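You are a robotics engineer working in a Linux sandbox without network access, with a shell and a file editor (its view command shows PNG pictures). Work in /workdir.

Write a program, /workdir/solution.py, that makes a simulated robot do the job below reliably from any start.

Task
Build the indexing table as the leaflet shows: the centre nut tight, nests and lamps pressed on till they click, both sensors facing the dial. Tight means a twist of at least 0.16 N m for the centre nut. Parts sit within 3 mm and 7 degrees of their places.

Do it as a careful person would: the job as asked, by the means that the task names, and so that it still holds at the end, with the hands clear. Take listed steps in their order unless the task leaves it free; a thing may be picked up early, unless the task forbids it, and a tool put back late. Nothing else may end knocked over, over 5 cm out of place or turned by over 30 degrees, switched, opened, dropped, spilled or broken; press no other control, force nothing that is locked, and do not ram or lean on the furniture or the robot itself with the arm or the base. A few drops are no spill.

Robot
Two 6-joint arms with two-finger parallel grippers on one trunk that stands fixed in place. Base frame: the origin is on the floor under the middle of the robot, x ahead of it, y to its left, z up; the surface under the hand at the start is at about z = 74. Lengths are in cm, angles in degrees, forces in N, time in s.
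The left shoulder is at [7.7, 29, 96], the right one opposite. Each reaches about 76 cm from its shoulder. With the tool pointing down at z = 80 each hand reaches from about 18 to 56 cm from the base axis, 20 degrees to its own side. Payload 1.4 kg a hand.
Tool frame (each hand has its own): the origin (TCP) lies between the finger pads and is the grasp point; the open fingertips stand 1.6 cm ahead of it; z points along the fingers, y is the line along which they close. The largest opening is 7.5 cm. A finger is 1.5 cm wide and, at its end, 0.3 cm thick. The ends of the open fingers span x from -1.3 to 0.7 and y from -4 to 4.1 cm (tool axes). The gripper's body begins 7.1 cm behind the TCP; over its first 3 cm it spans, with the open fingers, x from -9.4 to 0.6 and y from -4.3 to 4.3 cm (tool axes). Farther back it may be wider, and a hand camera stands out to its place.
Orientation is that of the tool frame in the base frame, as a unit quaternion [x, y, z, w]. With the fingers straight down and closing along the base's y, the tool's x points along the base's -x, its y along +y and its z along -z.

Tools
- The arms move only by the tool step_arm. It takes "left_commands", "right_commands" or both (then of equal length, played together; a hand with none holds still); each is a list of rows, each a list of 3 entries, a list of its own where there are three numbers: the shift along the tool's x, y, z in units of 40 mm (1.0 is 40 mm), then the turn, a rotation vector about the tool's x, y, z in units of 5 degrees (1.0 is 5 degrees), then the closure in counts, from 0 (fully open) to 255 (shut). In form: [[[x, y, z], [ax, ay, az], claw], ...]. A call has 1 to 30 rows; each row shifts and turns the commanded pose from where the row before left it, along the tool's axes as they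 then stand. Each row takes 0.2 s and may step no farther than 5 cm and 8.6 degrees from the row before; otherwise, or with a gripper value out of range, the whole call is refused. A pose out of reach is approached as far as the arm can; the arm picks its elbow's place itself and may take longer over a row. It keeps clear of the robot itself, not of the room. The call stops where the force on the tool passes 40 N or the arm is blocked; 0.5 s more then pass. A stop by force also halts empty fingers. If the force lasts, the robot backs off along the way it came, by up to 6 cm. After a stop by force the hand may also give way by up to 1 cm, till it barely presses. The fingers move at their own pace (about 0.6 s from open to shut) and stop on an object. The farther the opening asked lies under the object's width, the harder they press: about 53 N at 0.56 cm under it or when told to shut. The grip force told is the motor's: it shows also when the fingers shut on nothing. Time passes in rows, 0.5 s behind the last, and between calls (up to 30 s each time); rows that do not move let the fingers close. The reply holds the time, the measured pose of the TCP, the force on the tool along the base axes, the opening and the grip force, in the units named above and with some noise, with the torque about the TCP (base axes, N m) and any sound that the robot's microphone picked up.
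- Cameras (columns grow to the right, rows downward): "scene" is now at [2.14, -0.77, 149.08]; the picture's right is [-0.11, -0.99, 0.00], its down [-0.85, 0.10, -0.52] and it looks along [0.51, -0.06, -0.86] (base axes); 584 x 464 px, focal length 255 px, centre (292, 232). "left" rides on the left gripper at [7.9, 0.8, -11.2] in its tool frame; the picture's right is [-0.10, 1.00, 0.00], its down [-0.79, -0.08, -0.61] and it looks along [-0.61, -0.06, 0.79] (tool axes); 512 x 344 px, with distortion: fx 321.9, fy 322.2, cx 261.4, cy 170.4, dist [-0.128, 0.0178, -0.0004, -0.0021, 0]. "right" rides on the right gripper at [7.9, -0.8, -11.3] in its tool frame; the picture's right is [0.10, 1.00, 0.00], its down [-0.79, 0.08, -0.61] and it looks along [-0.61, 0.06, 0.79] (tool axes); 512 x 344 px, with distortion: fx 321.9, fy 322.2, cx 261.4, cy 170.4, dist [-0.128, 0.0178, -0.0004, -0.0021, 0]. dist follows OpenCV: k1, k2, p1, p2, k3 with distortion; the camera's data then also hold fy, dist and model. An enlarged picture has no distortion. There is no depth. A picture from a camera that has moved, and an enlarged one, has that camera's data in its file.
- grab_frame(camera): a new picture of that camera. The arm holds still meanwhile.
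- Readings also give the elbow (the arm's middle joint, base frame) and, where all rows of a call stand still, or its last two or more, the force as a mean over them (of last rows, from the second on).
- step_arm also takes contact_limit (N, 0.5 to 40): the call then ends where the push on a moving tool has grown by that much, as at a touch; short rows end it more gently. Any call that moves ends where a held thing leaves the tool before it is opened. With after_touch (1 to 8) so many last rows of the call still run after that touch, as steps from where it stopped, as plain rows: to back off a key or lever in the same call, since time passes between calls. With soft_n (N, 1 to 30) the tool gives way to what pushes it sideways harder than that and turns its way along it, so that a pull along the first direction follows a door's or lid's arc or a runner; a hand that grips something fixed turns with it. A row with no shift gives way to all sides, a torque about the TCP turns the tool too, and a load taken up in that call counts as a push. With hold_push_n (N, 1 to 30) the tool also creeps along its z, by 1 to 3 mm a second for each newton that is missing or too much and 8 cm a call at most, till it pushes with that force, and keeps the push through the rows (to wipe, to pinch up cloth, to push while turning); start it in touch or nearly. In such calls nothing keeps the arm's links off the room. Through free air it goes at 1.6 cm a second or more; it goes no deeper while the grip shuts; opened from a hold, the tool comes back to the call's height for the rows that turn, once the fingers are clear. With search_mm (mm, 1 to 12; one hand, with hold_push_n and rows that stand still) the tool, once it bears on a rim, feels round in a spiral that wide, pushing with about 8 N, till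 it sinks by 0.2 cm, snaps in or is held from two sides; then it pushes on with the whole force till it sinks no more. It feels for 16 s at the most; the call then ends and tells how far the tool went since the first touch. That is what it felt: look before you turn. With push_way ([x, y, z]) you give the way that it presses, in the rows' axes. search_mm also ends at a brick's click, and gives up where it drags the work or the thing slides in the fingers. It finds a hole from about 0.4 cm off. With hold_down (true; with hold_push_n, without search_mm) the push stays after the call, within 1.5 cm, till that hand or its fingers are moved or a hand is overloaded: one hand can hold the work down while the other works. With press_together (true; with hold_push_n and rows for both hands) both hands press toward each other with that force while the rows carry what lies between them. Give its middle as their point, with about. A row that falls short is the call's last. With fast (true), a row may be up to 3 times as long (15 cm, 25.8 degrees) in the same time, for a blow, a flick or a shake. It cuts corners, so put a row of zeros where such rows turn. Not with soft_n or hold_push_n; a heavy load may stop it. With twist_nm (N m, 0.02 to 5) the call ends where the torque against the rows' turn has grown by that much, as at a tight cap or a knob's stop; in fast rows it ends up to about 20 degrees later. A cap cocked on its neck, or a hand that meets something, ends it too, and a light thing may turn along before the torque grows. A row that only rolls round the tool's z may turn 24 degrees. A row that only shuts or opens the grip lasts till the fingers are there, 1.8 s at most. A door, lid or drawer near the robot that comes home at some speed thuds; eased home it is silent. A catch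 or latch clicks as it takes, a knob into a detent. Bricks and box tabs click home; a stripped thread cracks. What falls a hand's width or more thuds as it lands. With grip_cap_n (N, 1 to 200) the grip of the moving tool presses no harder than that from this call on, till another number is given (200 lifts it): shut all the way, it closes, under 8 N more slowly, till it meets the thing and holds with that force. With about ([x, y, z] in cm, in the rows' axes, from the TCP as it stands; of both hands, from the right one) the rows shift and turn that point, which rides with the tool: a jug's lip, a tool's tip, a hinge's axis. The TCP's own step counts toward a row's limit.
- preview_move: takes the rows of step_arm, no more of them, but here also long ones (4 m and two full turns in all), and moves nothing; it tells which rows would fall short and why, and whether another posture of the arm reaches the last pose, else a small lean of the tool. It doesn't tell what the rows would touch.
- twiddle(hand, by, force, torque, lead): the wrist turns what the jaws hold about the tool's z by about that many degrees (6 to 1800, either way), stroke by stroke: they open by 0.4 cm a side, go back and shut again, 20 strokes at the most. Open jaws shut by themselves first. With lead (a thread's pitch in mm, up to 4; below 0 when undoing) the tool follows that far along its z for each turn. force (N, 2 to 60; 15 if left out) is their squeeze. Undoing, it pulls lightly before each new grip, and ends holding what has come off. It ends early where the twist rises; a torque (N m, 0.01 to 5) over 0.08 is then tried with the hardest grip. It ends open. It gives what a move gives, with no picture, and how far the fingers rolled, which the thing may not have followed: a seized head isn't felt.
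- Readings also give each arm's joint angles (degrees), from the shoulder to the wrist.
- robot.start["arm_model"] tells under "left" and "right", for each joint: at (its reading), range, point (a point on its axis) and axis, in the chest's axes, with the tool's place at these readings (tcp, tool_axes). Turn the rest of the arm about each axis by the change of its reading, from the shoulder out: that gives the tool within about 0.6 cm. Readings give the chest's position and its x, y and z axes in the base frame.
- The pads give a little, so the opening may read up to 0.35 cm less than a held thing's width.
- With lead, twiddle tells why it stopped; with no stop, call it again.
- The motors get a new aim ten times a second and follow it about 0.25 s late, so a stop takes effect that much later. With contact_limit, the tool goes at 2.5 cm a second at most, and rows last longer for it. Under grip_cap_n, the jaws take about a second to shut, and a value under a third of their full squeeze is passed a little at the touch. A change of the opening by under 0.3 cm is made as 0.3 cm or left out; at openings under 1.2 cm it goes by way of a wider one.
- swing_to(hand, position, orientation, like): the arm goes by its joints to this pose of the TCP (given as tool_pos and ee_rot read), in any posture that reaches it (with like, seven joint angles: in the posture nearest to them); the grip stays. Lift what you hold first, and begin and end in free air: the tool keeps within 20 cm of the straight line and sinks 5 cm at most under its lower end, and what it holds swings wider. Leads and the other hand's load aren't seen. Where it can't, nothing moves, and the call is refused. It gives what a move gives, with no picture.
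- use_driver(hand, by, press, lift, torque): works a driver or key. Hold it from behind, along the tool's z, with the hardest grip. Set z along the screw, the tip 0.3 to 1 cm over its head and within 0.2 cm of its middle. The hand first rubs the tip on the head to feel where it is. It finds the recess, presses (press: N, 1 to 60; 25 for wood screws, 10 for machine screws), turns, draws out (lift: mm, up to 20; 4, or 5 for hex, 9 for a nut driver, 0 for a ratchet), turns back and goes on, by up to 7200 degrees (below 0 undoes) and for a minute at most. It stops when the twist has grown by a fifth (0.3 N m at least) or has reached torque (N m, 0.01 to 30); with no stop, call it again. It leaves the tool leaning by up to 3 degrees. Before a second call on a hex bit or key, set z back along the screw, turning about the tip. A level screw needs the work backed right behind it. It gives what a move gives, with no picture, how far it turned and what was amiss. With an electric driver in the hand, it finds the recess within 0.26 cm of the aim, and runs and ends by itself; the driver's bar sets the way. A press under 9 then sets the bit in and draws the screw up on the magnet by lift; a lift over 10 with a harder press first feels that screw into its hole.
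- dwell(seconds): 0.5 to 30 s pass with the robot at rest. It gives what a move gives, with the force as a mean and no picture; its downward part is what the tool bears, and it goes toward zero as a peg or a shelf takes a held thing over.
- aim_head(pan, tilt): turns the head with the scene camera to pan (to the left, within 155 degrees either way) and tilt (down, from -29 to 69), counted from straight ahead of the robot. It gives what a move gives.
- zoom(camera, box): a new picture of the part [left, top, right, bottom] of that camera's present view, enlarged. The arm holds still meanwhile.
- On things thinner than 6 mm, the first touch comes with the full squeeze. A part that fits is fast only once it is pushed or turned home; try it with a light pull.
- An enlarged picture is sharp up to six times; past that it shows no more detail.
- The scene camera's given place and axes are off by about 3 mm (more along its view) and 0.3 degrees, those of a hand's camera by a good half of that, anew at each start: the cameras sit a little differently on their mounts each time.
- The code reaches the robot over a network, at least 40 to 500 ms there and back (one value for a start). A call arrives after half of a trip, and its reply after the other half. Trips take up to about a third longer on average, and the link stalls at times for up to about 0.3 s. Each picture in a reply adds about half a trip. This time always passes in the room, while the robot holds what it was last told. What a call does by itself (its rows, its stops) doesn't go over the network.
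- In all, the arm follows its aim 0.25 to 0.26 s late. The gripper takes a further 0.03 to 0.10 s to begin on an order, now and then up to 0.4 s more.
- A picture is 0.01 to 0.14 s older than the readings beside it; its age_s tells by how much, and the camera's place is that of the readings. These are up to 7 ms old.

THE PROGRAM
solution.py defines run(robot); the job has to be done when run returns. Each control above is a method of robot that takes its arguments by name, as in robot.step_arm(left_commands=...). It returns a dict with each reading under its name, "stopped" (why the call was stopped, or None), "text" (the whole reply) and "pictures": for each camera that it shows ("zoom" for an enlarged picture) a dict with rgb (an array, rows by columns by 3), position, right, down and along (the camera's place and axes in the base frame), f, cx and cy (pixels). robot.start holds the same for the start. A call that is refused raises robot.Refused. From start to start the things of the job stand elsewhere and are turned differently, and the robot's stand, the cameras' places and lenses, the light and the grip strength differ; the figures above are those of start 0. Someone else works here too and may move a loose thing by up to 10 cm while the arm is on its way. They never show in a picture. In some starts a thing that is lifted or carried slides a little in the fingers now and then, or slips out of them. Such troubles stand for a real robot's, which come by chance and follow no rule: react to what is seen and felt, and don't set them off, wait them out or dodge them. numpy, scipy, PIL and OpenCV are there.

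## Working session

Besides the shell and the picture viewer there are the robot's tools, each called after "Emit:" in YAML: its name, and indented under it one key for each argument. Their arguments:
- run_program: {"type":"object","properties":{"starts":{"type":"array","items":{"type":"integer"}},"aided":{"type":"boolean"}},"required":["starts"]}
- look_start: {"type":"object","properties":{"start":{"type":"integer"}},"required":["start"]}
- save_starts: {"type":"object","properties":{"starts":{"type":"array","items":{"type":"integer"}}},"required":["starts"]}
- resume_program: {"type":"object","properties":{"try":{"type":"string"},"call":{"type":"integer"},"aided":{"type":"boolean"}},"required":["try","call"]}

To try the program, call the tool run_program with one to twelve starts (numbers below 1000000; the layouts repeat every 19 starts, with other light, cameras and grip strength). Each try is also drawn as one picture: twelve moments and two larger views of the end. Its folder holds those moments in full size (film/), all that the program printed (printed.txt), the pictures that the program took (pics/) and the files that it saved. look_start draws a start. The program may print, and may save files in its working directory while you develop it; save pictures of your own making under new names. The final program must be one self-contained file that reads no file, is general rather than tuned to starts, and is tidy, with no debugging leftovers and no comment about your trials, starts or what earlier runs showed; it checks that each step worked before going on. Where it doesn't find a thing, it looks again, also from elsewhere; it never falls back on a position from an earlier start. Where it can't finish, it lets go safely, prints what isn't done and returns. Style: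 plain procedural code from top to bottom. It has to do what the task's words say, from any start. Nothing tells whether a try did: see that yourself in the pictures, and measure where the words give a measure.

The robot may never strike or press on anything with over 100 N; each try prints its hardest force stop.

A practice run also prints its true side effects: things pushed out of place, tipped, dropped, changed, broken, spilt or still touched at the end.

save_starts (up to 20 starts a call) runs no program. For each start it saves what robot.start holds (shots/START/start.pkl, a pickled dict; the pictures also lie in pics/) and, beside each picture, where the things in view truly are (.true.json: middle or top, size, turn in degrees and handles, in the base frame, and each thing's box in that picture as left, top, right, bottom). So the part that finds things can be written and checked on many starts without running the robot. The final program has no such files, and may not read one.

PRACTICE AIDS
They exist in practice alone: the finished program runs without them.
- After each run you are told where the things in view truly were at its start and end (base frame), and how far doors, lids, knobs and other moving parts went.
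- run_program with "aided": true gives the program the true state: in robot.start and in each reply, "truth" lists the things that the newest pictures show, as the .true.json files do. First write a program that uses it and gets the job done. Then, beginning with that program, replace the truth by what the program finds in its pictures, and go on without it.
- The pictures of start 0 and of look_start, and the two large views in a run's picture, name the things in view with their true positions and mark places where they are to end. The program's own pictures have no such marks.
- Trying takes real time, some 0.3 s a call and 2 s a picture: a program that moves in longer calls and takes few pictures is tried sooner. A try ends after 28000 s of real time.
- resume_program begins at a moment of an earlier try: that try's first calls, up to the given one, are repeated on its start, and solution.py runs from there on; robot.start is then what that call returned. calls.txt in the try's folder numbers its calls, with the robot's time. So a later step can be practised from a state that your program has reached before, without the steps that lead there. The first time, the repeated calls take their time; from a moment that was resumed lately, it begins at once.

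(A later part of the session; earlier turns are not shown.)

```bash
cd /workdir && ls && wc -l src/*.py
```

```text
a1.py
a2.py
a3.py
a4.py
a5.py
build.py
cal.pkl
cal2.pkl
dev.py
devhooks.py
dims.py
e1.py
e2.py
e3.py
e4.py
lib.py
mont.py
pics
runs
shots
solution.py
src
start0
t1.py
t10.py
t11.py
t12.py
t13.py
t14.py
t15.py
t16.py
t17.py
t18.py
t2.py
t3.py
t4.py
t5.py
t6.py
t7.py
t8.py
t9.py
v
vis.py
x1.py
x10.py
x11.py
x2.py
x3.py
x4.py
x5.py
x6.py
x7.py
x8.py
x9.py
xf.py
   89 src/1_geometry.py
  148 src/2_shapes.py
  257 src/3_vision.py
  129 src/4_survey.py
  310 src/5_arms.py
  182 src/6_plan.py
   55 src/7_steps.py
  426 src/8_job.py
 1596 total
```

```bash
cd /workdir && cat src/1_geometry.py src/2_shapes.py
```

```text
"""Builds the indexing table of the leaflet with two arms and three cameras.

The head camera finds the base plate and the loose parts. Each arm is calibrated against the
base plate with its own camera. Every part is then measured on the bench, in the fingers and on
its seat by fitting a model of its edges to the hand camera's pictures.

Lengths are in cm and angles in degrees. A pose is a 4 x 4 matrix in the base frame.
"""
from contextlib import suppress
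from types import SimpleNamespace

import cv2
import numpy as np
from scipy.ndimage import maximum_filter1d
from scipy.optimize import least_squares
from scipy.spatial import ConvexHull
from scipy.spatial.transform import Rotation

cv2.setNumThreads(1)


def require(condition, trouble):
    """Breaks off what is being done, so that the robot can look round and begin it again."""
    if not condition:
        raise RuntimeError(trouble)


# ---------------------------------------------------------------- geometry

def rot(axis, degrees):
    """Rotation about x, y or z; a list of angles gives a stack of matrices."""
    angle = np.radians(np.asarray(degrees, float))
    i, j = {"x": (1, 2), "y": (2, 0), "z": (0, 1)}[axis]
    R = np.tile(np.eye(3), angle.shape + (1, 1))
    R[..., i, i] = R[..., j, j] = np.cos(angle)
    R[..., j, i] = np.sin(angle)
    R[..., i, j] = -np.sin(angle)
    return R


def frame(place=(0, 0, 0), R=np.eye(3)):
    T = np.tile(np.eye(4), np.broadcast_shapes(np.shape(place)[:-1], R.shape[:-2]) + (1, 1))
    T[..., :3, :3] = R
    T[..., :3, 3] = place
    return T


def flat(x=0, y=0, z=0, yaw=0):
    return frame((x, y, z), rot("z", yaw))


def raised(T, height):
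    return flat(z=height) @ T


def apply(T, points):
    return np.asarray(points, float) @ T[:3, :3].T + T[:3, 3]


def inv(T):
    return np.linalg.inv(T)


def nudged(T, step):
    """The pose after a shift and a rotation vector along its own axes."""
    return T @ frame(step[:3], Rotation.from_rotvec(np.radians(step[3:])).as_matrix())


def step_to(A, B):
    """The shift and rotation vector along the axes of A that lead to B."""
    E = inv(A) @ B
    return np.r_[E[:3, 3], np.degrees(Rotation.from_matrix(E[:3, :3]).as_rotvec())]


def yaw_of(T):
    return np.degrees(np.arctan2(T[1, 0], T[0, 0]))


def lean_of(T):
    return np.degrees(np.arccos(np.clip(T[2, 2], -1, 1)))


def wrapped(angle, period=360):
    return (angle + period / 2) % period - period / 2


def norm(vector):
    return np.linalg.norm(vector, axis=-1)


# ---------------------------------------------------------------- shapes of the things

BENCH_Z = 74.0
PLATE_HEIGHT = 2.6
PLATE_Z = BENCH_Z + PLATE_HEIGHT


def arc(centre, radius, start, end, count):
    angle = np.radians(np.linspace(start, end, count))
    return np.add(centre, radius * np.c_[np.cos(angle), np.sin(angle)])


def rectangle(width, depth):
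    return np.array([[1, -1], [1, 1], [-1, 1], [-1, -1]]) * [width / 2, depth / 2]


def prism(outline, z0, z1, colour, pose=np.eye(4), lines="tfs", bevels=(0, 0), slop=0, convex=True):
    """A prism with bevels at its foot and top, whose edges are sharp to within slop.

    lines tells which edges show: those of its top (T: only in outline), its foot and its sides.
    """
    side = np.roll(outline, -1, 0) - outline
    normal = side[:, ::-1] * [1, -1] / norm(side)[:, None]
    counts = np.clip(np.round(norm(side) / 0.23), 1, 30).astype(int)
    owner = np.repeat(np.arange(len(outline)), counts)
    share = np.concatenate([(np.arange(n) + 0.5) / n for n in counts])
    planes = np.r_[np.c_[normal, np.zeros(len(normal)), -(normal * outline).sum(1)],
                   [[0, 0, 1, -z1], [0, 0, -1, z0]]]
    corners = np.array([np.c_[outline, np.full(len(outline), z)] for z in (z0, z1)])
    return dict(outline=outline, normal=normal, corners=corners, z=(z0, z1), colour=colour, pose=pose,
                points=outline[owner] + side[owner] * share[:, None], outward=normal[owner], lines=lines,
                bevels=bevels, slop=slop, planes=planes if convex and z1 > z0 else None)


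def cylinder(diameter, z0, z1, colour, pose=np.eye(4), lines="tfs", bevels=(0, 0), slop=0):
    sides = int(np.clip(12 * diameter + 6.5, 16, 72))
    outline = arc((0, 0), diameter / 2 / np.cos(np.pi / sides), 0, 360, sides + 1)[:-1]
    return dict(prism(outline, z0, z1, colour, pose, lines, bevels, slop), radius=diameter / 2)


def block(width, z0, z1, colour, pose=np.eye(4), lines="tfs", bevels=(0, 0), corner=0):
    outline = rectangle(width, width)
    if corner:
        cut = [outline + (np.roll(outline, way, 0) - outline) * corner / width for way in (1, -1)]
        outline = np.stack(cut, 1).reshape(-1, 2)
    return prism(outline, z0, z1, colour, pose, lines, bevels)


def hole(diameter, z, pose=np.eye(4), slop=0):
    return cylinder(diameter, z, z, None, pose, "t", slop=slop)


def placed(model, T):
    return [dict(solid, pose=T @ solid["pose"]) for solid in model]


def cut_angle(radius, other, apart=7.0):
    """Half the angle of the arc that another circle cuts from a circle."""
    return np.degrees(np.arccos((apart ** 2 + radius ** 2 - other ** 2) / (2 * apart * radius)))


def base_model():
    middle, lamp = flat(1.5, -2), flat(8.5, -12.5)
    model = [prism(rectangle(21.4, 28.4), -0.6, 0, "grey", middle, "t", (0, 0.03)),
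             prism(rectangle(20.8, 27.8), -PLATE_HEIGHT, -0.6, None, middle, "")]
    model += [hole(0.9, 0, middle @ flat(x, y), 0.03) for x, y in rectangle(19, 26)]
    model += [cylinder(1.2, 0, 6.5, None, bevels=(0, 0.12)), cylinder(0.75, 6.5, 7.7, None, lines="ts", slop=0.04),
              cylinder(1.2, 0, 1.2, None, flat(0, -7)), block(0.85, 1.2, 3.3, None, flat(0, -7), "ts", (0, 0.1)),
              block(1.4, 0, 1.5, None, flat(9.6, 0), bevels=(0, 0.15)),
              block(1.4, 0, 1.5, None, flat(0, 9.6), bevels=(0, 0.15)),
              cylinder(3.4, 0, 1.4, "black", lamp, "Tfs"), cylinder(1.75, 1.4, 2.1, "black", lamp, "Ts", (0, 0.12))]
    return model


def crank_model():
    bite, rim = cut_angle(5.07, 3.78), cut_angle(3.78, 5.07)
    disc = np.r_[arc((0, 0), 3.78, rim, 360 - rim, 48)[:-1], arc((7, 0), 5.07, 180 + bite, 180 - bite, 14)[:-1]]
    return [cylinder(7.56, 0, 0.6, "red", lines="f"), cylinder(1.58, 0, 0.6, "red", flat(4.95, 0)),
            prism(rectangle(2, 1.58), 0, 0.6, "red", flat(3.95, 0), ""),
            prism(disc, 0.6, 1.38, "red", lines="t", convex=False), cylinder(0.72, 0.6, 1.42, None, flat(4.95, 0)),
            cylinder(2.56, 1.38, 2.8, "red"), block(0.88, 2.8, 2.8, None, lines="t")]


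def star_model():
    bite = cut_angle(3.87, 4.95)
    slot = np.array([[4.93, -0.43], [1.72, -0.43], [1.72, 0.43], [4.93, 0.43]]) @ rot("z", 45)[:2, :2].T
    quarter = np.r_[arc((7, 0), 3.87, 180 + bite, 180 - bite, 14), slot]
    outline = np.vstack([quarter @ rot("z", turn)[:2, :2].T for turn in (0, 90, 180, 270)])
    return [prism(outline, 0, 0.8, "blue", lines="t", convex=False), cylinder(3.18, 0.8, 2.6, "blue"),
            block(2.18, 2.6, 3.3, "blue"), cylinder(1.8, 3.3, 3.6, "blue", lines="ts"), hole(1.24, 3.6, slop=0.03)]


def dial_model():
    pegs = [cylinder(1.34, 0.6, 1.2, "grey", flat(yaw=turn) @ flat(5.35), bevels=(0, 0.05)) for turn in range(0, 360, 90)]
    return [cylinder(14.8, 0, 0.6, "grey"), *pegs, cylinder(4.16, 0.6, 2.2, "grey"), hole(1.22, 2.2)]


def post_model():
    return [block(2.8, 0, 6.2, None, corner=0.1), block(2.8, 6.2, 6.2, "grey", lines=""),
            block(1.38, 6.2, 7.2, None, bevels=(0, 0.17))]


def sensor_model():
    lens = frame((0, 0, 1.8), rot("y", 90))
    return [block(2.6, 0, 2.7, "orange", bevels=(0.03, 0.03), corner=0.11), cylinder(1.38, 1.3, 2.2, "black", lens)]


def lamp_model(colour):
    foot = cylinder(3.3, 0, 1.0, "black", bevels=(0.06, 0), slop=0.01)
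    if colour == "red":
        return [foot, cylinder(3.42, 1.0, 3.8, colour, lines="Ts", bevels=(0, 0.47), slop=0.03)]
    return [foot, cylinder(3.38, 1.0, 3.25, colour, lines="ts", slop=0.03),
            cylinder(1.75, 3.25, 4.0, "black", bevels=(0, 0.12))]


def ring_model(diameter, height, bore, colour, bevels, slop):
    return [cylinder(diameter, 0, height, colour, bevels=bevels), hole(bore, height, slop=slop)]


def kind_of(model, width, tips, weight, turn=0, flats=0):
    """What is known of a kind of part.

    width: across it where it is gripped; tips: the usual and the greatest height of the fingertips
    over its foot; weight: in N; turn: the angle after which it looks the same again (0: it is round);
    flats: the angle between the ways in which the jaws can take it (0: any way).
    """
    corners = np.vstack([apply(solid["pose"], solid["corners"]).reshape(-1, 3) for solid in model])
    return SimpleNamespace(model=model, width=width, tips=tips, weight=weight, turn=turn, flats=flats,
                           corners=corners, height=corners[:, 2].max(), radius=norm(corners[:, :2]).max())


BASE = base_model()
KINDS = {
    "dial": kind_of(dial_model(), 4.16, (1.0, 1.4), 3.0, turn=90),
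    "crank": kind_of(crank_model(), 2.56, (1.7, 2.0), 0.6, turn=360),
    "star wheel": kind_of(star_model(), 3.18, (1.2, 1.8), 0.6, turn=90),
    "post": kind_of(post_model(), 2.8, (4.8, 5.2), 1.0, turn=90, flats=90),
    "sensor": kind_of(sensor_model(), 2.6, (0.9, 1.8), 0.3, turn=360, flats=180),
    "green lamp": kind_of(lamp_model("green"), 3.35, (1.3, 2.5), 0.3),
    "red lamp": kind_of(lamp_model("red"), 3.35, (1.3, 2.6), 0.3),
    "nest": kind_of([cylinder(3.8, 0, 1.9, "black", lines="Tfs", bevels=(0.05, 0.02))], 3.8, (0.65, 1.2), 0.2),
    "nut": kind_of(ring_model(3.0, 1.6, 0.88, "black", (0.05, 0.05), 0.05), 3.0, (0.55, 0.95), 0.2),
    **{shade + " workpiece": kind_of(ring_model(3.0, 2.4, 2.0, shade, (0.09, 0.04), 0), 3.0, (1.4, 1.7), 0.2)
       for shade in ("blue", "green", "yellow", "red")},
    "tall bush": kind_of(ring_model(2.8, 1.8, 1.35, "yellow", (0.03, 0.05), 0.06), 2.8, (0.6, 1.1), 0.3),
    "short bush": kind_of(ring_model(2.8, 1.2, 1.3, "white", (0.03, 0.03), 0.06), 2.8, (0.35, 0.6), 0.1),
}
```

```bash
cd /workdir && cat src/8_job.py
```

```text
# ---------------------------------------------------------------- looking round

def survey(job):
    """Finds the base plate, the leaflet and the loose parts with the head camera."""
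    wide, close = bench_pictures(job)
    found = find_base(close)
    require(found["share"] > 0.25, "the base plate is not in sight")
    if job.base is None:
        job.base = flat(*found["pose"][:2, 3], PLATE_Z, yaw_of(found["pose"]))
    wide["pose"] = close["pose"] = job.base @ inv(found["pose"]) @ close["pose"]
    job.leaflet = find_leaflet(wide, job.base)["pose"]
    job.bench = find_bench(wide, job.base)
    wanted = [step.kind for step in job.steps.values() if step.part is None]
    log('  before', [(p.kind, p.pose[:2, 3]) for p in loose_parts(job)]); before = loose_parts(job)
    job.parts = [step.part for step in done_steps(job)]
    fixed = scenery(job) + placed(LEAFLET, job.leaflet)
    job.parts += [SimpleNamespace(kind=kind, pose=pose) for kind, pose in find_parts(close, wanted, job.bench, fixed)]
    log('SURVEY', len(job.parts), found["share"], 'new:', [(p.kind, p.pose[:2, 3]) for p in loose_parts(job) if before and not any(q.kind == p.kind and norm(q.pose[:2, 3] - p.pose[:2, 3]) < 1 for q in before)]); keep_survey(job, close)


def calibrate_on_base(job, arm):
    """Looks at the base plate from several sides and fits the arm's errors."""
    middle = apply(job.base, (1.5, -2, 0))
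    x, y, _ = middle - shoulder(arm.hand)
    for turn, tilt, distance in ((0, 0, 32), (-55, 5, 29), (-20, 25, 27), (20, 0, 25), (55, 15, 27)):
        R = tool_turn(np.degrees(np.arctan2(y, x)) + turn, tilt + np.arange(0, 30, 5))
        poses = frame(middle - R @ (distance * np.array([-0.42, 0, 0.9]) + arm.mount[:3, 3]), R)
        poses[:, 2, 3] = np.maximum(poses[:, 2, 3], PLATE_Z + 13)
        travel(job, arm, poses[(strain(arm, poses) + 0.1 * np.arange(len(poses))).argmin()])
        view = hand_view(job, arm)
        if not arm.sightings:
            on_plate = silhouette(view, BASE[:1], job.base) > 0
            arm.gain = arm.gain * 146 / np.median(view["rgb"][on_plate], 0)
            view = hand_view(job, arm)
        blockers = in_the_way(arm) + solids_of(job.parts)
        guesses = [job.base @ flat(yaw=yaw) for yaw in range(-8, 9, 2)]
        pose, _ = search(view, BASE, guesses, 4, blockers, pixels_per_cm=4)
        found = fit(view, BASE, pose, (2, 2, 2, 5, 5, 5), blockers, (14, 10, 7, 5, 3, 2))
        if found["share"] > 0.45:
            note_sighting(job, arm, found)
            calibrate(job, arm)
    log('CAL', arm.hand, len(arm.sightings), arm.errors)
    require(len(arm.sightings) >= 3, "the hand's camera doesn't see the base plate")


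def close_view(job, arm, kind, pose, spare):
    middle, size = extent(KINDS[kind].model)
    return hand_view(job, arm, apply(pose, middle), size + spare)


def look_at(job, arm, part, pose, radius):
    """Where the hand's camera sees a resting part, within radius of a pose."""
    kind = KINDS[part.kind]
    view = close_view(job, arm, part.kind, pose, radius)
    blockers = in_the_way(arm) + scenery(job, part)
    if len(visible_edges(view, kind.model, pose, blockers)[0]) < 25:
        return pose
    for slide, yaws, pixels_per_cm in ((radius, range(-42, 43, 6), 8), (0.25, range(-12, 13, 3), 14)):
        guesses = [pose @ flat(yaw=yaw) for yaw in (yaws if kind.turn else [0])]
        pose, score = search(view, kind.model, guesses, slide, blockers, pixels_per_cm)
        found = fit(view, kind.model, pose, (0.6, 0.6, 0.35, 0.3, 0.3, 5 if kind.turn else 0.01), blockers, (12, 8, 5, 3))
        pose = found["pose"]
    log('  look', part.kind, score, found["share"], pose[:3, 3] - part.pose[:3, 3], yaw_of(inv(part.pose) @ pose))
    require(score + found["share"] > 1.05, "it isn't where it was")
    return pose


# ---------------------------------------------------------------- taking parts

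def held_pose(arm):
    return tool_pose(arm) @ arm.hold


def holding_at(arm, place, height=0.0):
    """The tool's pose that has the held part so high over a place."""
    return raised(place, height) @ inv(arm.hold)


def squeezed(kind, hold):
    """The pose in the tool that the flat jaws give to a part: between them, and square to them."""
    heading = yaw_of(inv(hold) @ flat(yaw=90)) - 90
    if KINDS[kind].flats:
        heading = heading - wrapped(heading, 90)
    lean = np.degrees(np.arctan2(hold[0, 2], hold[2, 2]))
    return frame(hold[:3, 3] * [1, 0, 1], rot("y", lean) @ rot("z", -heading))


def pick_up(job, arm, part, grip):
    """Looks at a part from above, goes round it with the jaws, measures it there and grips it."""
    kind = KINDS[part.kind]
    arm.asked_gap = kind.width + JAW_PLAY
    travel(job, arm, raised(part.pose @ grip, max(HOVER, kind.height - kind.tips[0] + 1.8)))
    stay(job, arm)
    pose = look_at(job, arm, part, part.pose, 1.2)
    miss = step_to(part.pose, pose)
    require(norm(miss[:2]) < 1.5 and abs(miss[5]) < 12, "it has been moved")
    settle(job, arm, raised(pose @ grip, 1.2), learning=0.3)
    correction = np.zeros(3)
    for _ in range(4):
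        settle(job, arm, frame(correction) @ pose @ grip)
        pose = look_at(job, arm, part, pose, 0.6)
        miss = apply(tool_pose(arm), PAD) - apply(pose @ grip, PAD)
        log('  grip miss', miss, 'droop', arm.droop)
        if norm(miss[:2]) < 0.35 and abs(miss[2]) < 0.22:
            break
        correction = correction - 0.5 * miss
    require(norm(miss) < 0.7, "the jaws don't get round it")
    set_gap(job, arm, 0, grip_cap_n=200)
    require(abs(arm.gap - kind.width) < 0.6, "the jaws missed it")
    arm.load, arm.hold, part.pose = part, squeezed(part.kind, inv(tool_pose(arm)) @ pose), None


def check_hold(job, arm):
    """Sees that the part is still in the fingers, and measures it anew where it has slid."""
    kind, guess = KINDS[arm.load.kind], held_pose(arm)
    if arm.gap < kind.width - 0.8:
        arm.load = None
    require(arm.load is not None, "it slipped out of the fingers")
    view = close_view(job, arm, arm.load.kind, guess, 0.8)
    blockers = placed(fingers_at(arm.gap), tool_pose(arm))
    across = tool_pose(arm)[:3, 1]
    pivot = frame(apply(guess, extent(kind.model)[0]), np.c_[np.cross(across, guess[:3, 2]), across, guess[:3, 2]])
    spin = 3 if kind.turn and not kind.flats else 0.1
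    found = fit_about(view, kind.model, guess, pivot, (0.05, 0.05, 0.05, 0.2, 0.5, spin), blockers)
    loose = fit_about(view, kind.model, guess, pivot, (0.5, 0.1, 0.5, 0.3, 5, spin), blockers, (14, 10, 6, 4, 3))
    log('  hold', found["step"], found["share"], 'loose', loose["step"], loose["share"], 'SLID' if loose["share"] > found["share"] + 0.12 else '')
    if loose["share"] > found["share"] + 0.12:
        found = loose
    arm.hold = inv(tool_pose(arm)) @ found["pose"]


def let_go(job, arm):
    """Opens the jaws round a part that stands, and lifts them clear of it."""
    part, pose = arm.load, held_pose(arm)
    arm.load, part.pose = None, pose
    play(job, arm, paced(arm, [arm.motors + arm.droop], 1.0))
    set_gap(job, arm, KINDS[part.kind].width + JAW_PLAY)
    move(job, arm, raised(tool_pose(arm), HOVER))


# ---------------------------------------------------------------- putting parts on

# Where to aim at each try: off by so much in x and y, and turned by so much.
TRIES = [(0, 0, 0), (0, 0, 0), (0, 0, 0), (0.14, 0, 1.5), (-0.07, 0.12, -1.5), (-0.07, -0.12, 0),
         (-0.22, 0, 3), (0.11, -0.19, -3), (0.11, 0.19, 0), (0, 0, 0), (0.3, 0, -5), (0, 0.3, 5), (-0.3, 0, 0), (0, -0.3, 0)]


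def see_seat(job, arm, step):
    """A step's seat as this arm sees it now: by the base plate first, then by what it sits on."""
    view, shift = hand_view(job, arm), np.eye(4)
    built = placed(BASE, job.base) + solids_of(other.part for other in done_steps(job))
    found = fit_about(view, built, np.eye(4), job.base, (0.2, 0.2, 0.2, 0.3, 0.3, 0.3), in_the_way(arm))
    found["pose"] = found["pose"] @ job.base
    if found["share"] > 0.4:
        before = camera_pose(arm)
        note_sighting(job, arm, found)
        calibrate(job, arm)
        view["pose"] = camera_pose(arm)
        shift = view["pose"] @ inv(before) @ found["pose"] @ inv(job.base)
    carrier = job.steps.get(step.on)
    while carrier and carrier.on and not KINDS[carrier.kind].turn:
        carrier = job.steps[carrier.on]
    if carrier is None or not KINDS[carrier.kind].turn:
        return shift @ seat_of(job, step)
    riders = [other.part for other in done_steps(job) if rides_on(job, other, carrier)]
    found = fit_about(view, solids_of(riders), shift, shift @ carrier.part.pose, (0.06, 0.06, 0.04, 0.15, 0.15, 2),
                      in_the_way(arm) + placed(scenery(job, *riders), shift))
    log('  carrier', carrier.name, found["step"], found["share"], found["count"], 'yaw', carrier.yaw + found["step"][5])
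    if found["share"] < 0.4:
        return shift @ seat_of(job, step)
    seat = found["pose"] @ seat_of(job, step)
    carrier.yaw = np.clip(carrier.yaw + found["step"][5], -6, 6)
    restack(job)
    return seat


def height_over(arm, place):
    return held_pose(arm)[2, 3] - place[2, 3]


def sink(job, arm, place, bottom=0.0):
    """Lowers the held part toward a place, bit by bit while it goes; tells how high over it it stops."""
    while True:
        goal = max(height_over(arm, place) - 1.0, bottom)
        lower(job, arm, holding_at(arm, place, goal), 4)
        log('  sink', goal, step_to(place, held_pose(arm)))
        if goal == bottom or height_over(arm, place) > goal + 0.45:
            return height_over(arm, place)


def holds_fast(job, arm):
    """Tries with a light pull whether the held part is fastened."""
    pose = held_pose(arm)
    lower(job, arm, holding_at(arm, pose, 0.4), -5)
    lifted = height_over(arm, pose)
    lower(job, arm, holding_at(arm, pose), 1)
    log('  pull', lifted)
    return lifted < 0.75


def click_home(job, arm):
    """Presses harder and harder until the part clicks, and eases off again."""
    joints = arm.motors
    clicked = any(press(job, arm, joints, push) for push in (18, 23, 28, 33, 38))
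    log('  click', clicked, arm.hand, job.robot.last[arm.hand + '_wrist_force'])
    press(job, arm, joints, 0)
    return clicked or holds_fast(job, arm)


def stroke(job, arm, place, turns, drop, push, **options):
    """Turns the nut about its axis from the first turn to the second; tells how far it got."""
    poses = [holding_at(arm, place @ flat(yaw=turns[0] + share * (turns[1] - turns[0])), -share * drop)
             for share in np.linspace(0, 1, 40)[1:]]
    reply = play(job, arm, paced(arm, leading(arm, poses, push), 4.0), **options)
    return -wrapped(yaw_of(inv(place @ flat(yaw=turns[0])) @ held_pose(arm)) + 90) + 90, reply


def screw_down(job, arm, step, place, turns):
    """Runs the nut down its thread, stroke by stroke under a light grip, and tightens it."""
    width, left, firm = KINDS[step.kind].width, THREAD_LENGTH, False
    drop = THREAD_PITCH * (turns[0] - turns[1]) / 360
    for count in range(70):
        start = raised(place, left) @ flat(yaw=turns[0])
        if count:
            set_gap(job, arm, width + JAW_PLAY)
            stroke(job, arm, raised(place, left), (yaw_of(inv(place) @ held_pose(arm)), turns[0]), 0, 0)
            settle(job, arm, holding_at(arm, start))
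            set_gap(job, arm, 0, grip_cap_n=200 if firm else 25)
        turned = 0
        for turned in range(3, 46, 3) if firm else ():
            reply = play(job, arm, leading(arm, [holding_at(arm, start @ flat(yaw=-turned))] * 3))
            log('  tighten', turned, reply[arm.hand + "_torque"])
            if reply[arm.hand + "_torque"][2] > 0.45:
                press(job, arm, arm.motors, 0)
                return
        if firm:
            firm = False
        else:
            turned, reply = stroke(job, arm, raised(place, left), turns, drop, 0 if count else 3, twist_nm=0.28, grip_cap_n=25)
            firm = bool(reply["stopped"]) or left < 0.03
            log('  stroke', turned, left, step_to(raised(place, left), held_pose(arm))[:3], reply[arm.hand + "_torque"], firm)
        left = max(0, left - THREAD_PITCH * turned / 360)
        if not count:
            require(holds_fast(job, arm), "the nut hasn't caught the thread")
    require(False, "the nut doesn't get tight")


def longest_stroke(job, arm, seat):
    """The two turns of the held nut between which the hand moves most freely."""
    turns = np.arange(0, 360, 10)
    costs = turn_costs(job, arm, seat, turns, 0)
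    options = [(maximum_filter1d(costs, 2 * half + 1, mode="wrap") - 0.25 * half, half) for half in range(3, 8)]
    costs, half = min(options, key=lambda option: option[0].min())
    require(np.isfinite(costs.min()), "the hand can't turn the nut")
    return turns[costs.argmin()] + 10 * half, turns[costs.argmin()] - 10 * half


def best_turn(job, arm, place, rise):
    """The turn at which the held part is best set at a place."""
    turns = turns_of(arm.load.kind)
    costs = turn_costs(job, arm, place, turns, rise)
    log('  turn cost', costs.min())
    require(np.isfinite(costs.min()), "the hand can't set it there with this grip")
    return turns[costs.argmin()]


def put_on(job, arm, step):
    """Carries the held part to its seat, feels it on, fastens it and sees that it sits."""
    seat = seat_of(job, step)
    turns = longest_stroke(job, arm, seat) if step.fasten == "screw" else [best_turn(job, arm, seat, step.rise)]
    turn, height = flat(yaw=turns[0]), step.rise
    travel(job, arm, holding_at(arm, seat @ turn, step.rise + 1.6))
    bottom = THREAD_LENGTH if step.fasten == "screw" else 0
    for count, (x, y, yaw) in enumerate(TRIES):
        if count % 3 == 0:
            settle(job, arm, holding_at(arm, seat @ turn, min(step.rise, height + 1) + 1.0), learning=0 if count else 0.3)
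            check_hold(job, arm)
            seat = see_seat(job, arm, step)
        place = seat @ flat(x, y, 0, yaw) @ turn
        settle(job, arm, holding_at(arm, place, min(step.rise, height + 0.3) + 0.6))
        log('  hover', count, step_to(seat @ turn, held_pose(arm)))
        height = sink(job, arm, place, bottom)
        if height < bottom + (0.1 if bottom else 0.2) + 0.015 * count and (step.fasten != "click" or click_home(job, arm)):
            break
    else:
        require(False, "it doesn't go on")
    log('  HOME', step.name, count, step_to(seat @ turn, held_pose(arm)))
    if step.fasten == "screw":
        screw_down(job, arm, step, seat, turns)
    part = arm.load
    let_go(job, arm)
    step.part = part
    restack(job)
    seat = see_seat(job, arm, step)
    kind, shift = KINDS[step.kind], seat @ inv(seat_of(job, step))
    found = fit(close_view(job, arm, step.kind, seat, 0.5), kind.model, seat, (0.1, 0.1, 0.3, 1, 1, 3 if kind.turn else 0.01),
                in_the_way(arm) + placed(scenery(job, part), shift))
    miss = step_to(seat, found["pose"])
    log('  SEATED', step.name, miss, found["share"], found["count"])
    step.yaw = miss[5]
    restack(job)


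def put_down(job, arm, spot):
    """Sets the held part on the bench."""
    part = arm.load
    place = spot @ flat(yaw=best_turn(job, arm, spot, 0))
    travel(job, arm, holding_at(arm, place, 1.5))
    check_hold(job, arm)
    sink(job, arm, place, -1.0)
    let_go(job, arm)
    part.pose = flat(*part.pose[:2, 3], BENCH_Z, yaw_of(part.pose))


# ---------------------------------------------------------------- the job

def carry(job, plan, step=None):
    log('CARRY', plan.part.kind, '->', step.name if plan.spot is None else plan.spot[:2, 3], plan.arm.hand, 'tilt', -np.degrees(np.arcsin(plan.grip[2, 0])), 'cost', plan.cost, 'from', plan.part.pose[:2, 3])
    for arm in job.arms.values():
        if arm is not plan.arm:
            park(job, arm)
    pick_up(job, plan.arm, plan.part, plan.grip)
    if plan.spot is None:
        put_on(job, plan.arm, step)
    else:
        put_down(job, plan.arm, plan.spot)


def make_way(job, part, step):
    """A plan that clears away a neighbour which keeps the hands from a part."""
    others = [other for other in loose_parts(job) if other is not part and norm(other.pose[:2, 3] - part.pose[:2, 3]) < 25]
    others.sort(key=lambda other: norm(other.pose[:2, 3] - part.pose[:2, 3]))
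    for group in [[other] for other in others] + [others[:count] for count in range(2, len(others) + 1)]:
        if np.isfinite(plan_carry(job, part, step, scenery(job, part, *group)).cost):
            plan = min((plan_carry(job, other) for other in group), key=lambda plan: plan.cost)
            if np.isfinite(plan.cost):
                return plan
    return None


def shut_in(job, part):
    """How much more awkward a part will be to take once the steps before its own are done."""
    steps = list(job.steps.values())
    last = max(index for index, step in enumerate(steps) if step.kind == part.kind)
    built = [SimpleNamespace(kind=step.kind, pose=seat_of(job, step)) for step in steps[:last]]
    costs = []
    for parts in (built, [step.part for step in done_steps(job)]):
        grounds = grounds_of(job, placed(BASE, job.base) + solids_of(parts))
        costs.append(min((grip_costs(arm, part.kind, part.pose, grounds) + askew(part.kind, 30)).min() for arm in job.arms.values()))
    return np.isfinite(costs[1]) and costs[0] > costs[1] + 1.6


def next_plan(job, step):
    """What to carry next: a part that the table would shut in, else the step's own or what blocks it."""
    for part in loose_parts(job) if not done_steps(job) else ():
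        if shut_in(job, part):
            plan = plan_carry(job, part)
            plan = plan if np.isfinite(plan.cost) else make_way(job, part, None)
            if plan:
                return plan
    parts = loose_parts(job, step.kind)
    require(parts, "it is not in sight")
    plan = min((plan_carry(job, part, step) for part in parts), key=lambda plan: plan.cost)
    plan = plan if np.isfinite(plan.cost) else make_way(job, plan.part, step)
    require(plan, "no hand gets at it")
    return plan


def clear_hands(job):
    """After a setback: puts down what is held, and frees the fingers."""
    for arm in job.arms.values():
        if arm.load is not None:
            with suppress(RuntimeError, job.robot.Refused):
                move(job, arm, raised(tool_pose(arm), 1.0))
                spots = [flat(*spot) for spot in free_spots(job, arm.load)]
                turns = turns_of(arm.load.kind)
                put_down(job, arm, min(spots, key=lambda spot: turn_costs(job, arm, spot, turns, 0).min()))
        arm.load = None
        set_gap(job, arm, max(arm.gap + 1, arm.asked_gap))


def do_step(job, step):
    """Does a step; after a setback it looks round and begins anew."""
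    setbacks = 0
    for _ in range(16):
        try:
            if job.stale:
                clear_hands(job)
                survey(job)
                job.stale = False
            for arm in job.arms.values():
                if len(arm.sightings) < 3:
                    calibrate_on_base(job, arm)
                    park(job, arm)
            carry(job, next_plan(job, step), step)
        except (RuntimeError, job.robot.Refused) as trouble:
            print(f"{step.name}: {trouble}")
            log('TROUBLE', step.name, trouble); shot(job, 'trouble%d' % _N[1])
            job.stale, setbacks = True, setbacks + 1
        if step.part is not None or setbacks > 5:
            break
    return step.part is not None


def new_job(robot):
    job = SimpleNamespace(robot=robot, base=None, steps=leaflet_steps(), parts=[], stale=True,
                          arms={hand: new_arm(hand, robot.start) for hand in SIDES},
                          wide={hand: as_view(robot.start["pictures"][hand]) for hand in SIDES})
    take_readings(job, robot.aim_head(pan=0, tilt=58))
    for arm in job.arms.values():
        stay(job, arm)
    return job


def run(robot):
    job = new_job(robot)
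    for step in job.steps.values():
        if not do_step(job, step):
            break
    with suppress(RuntimeError, robot.Refused):
        clear_hands(job)
        for arm in job.arms.values():
            park(job, arm)
    undone = [step.name for step in job.steps.values() if step.part is None]
    print("Not done: " + ", ".join(undone) if undone else "The indexing table is built.")
```

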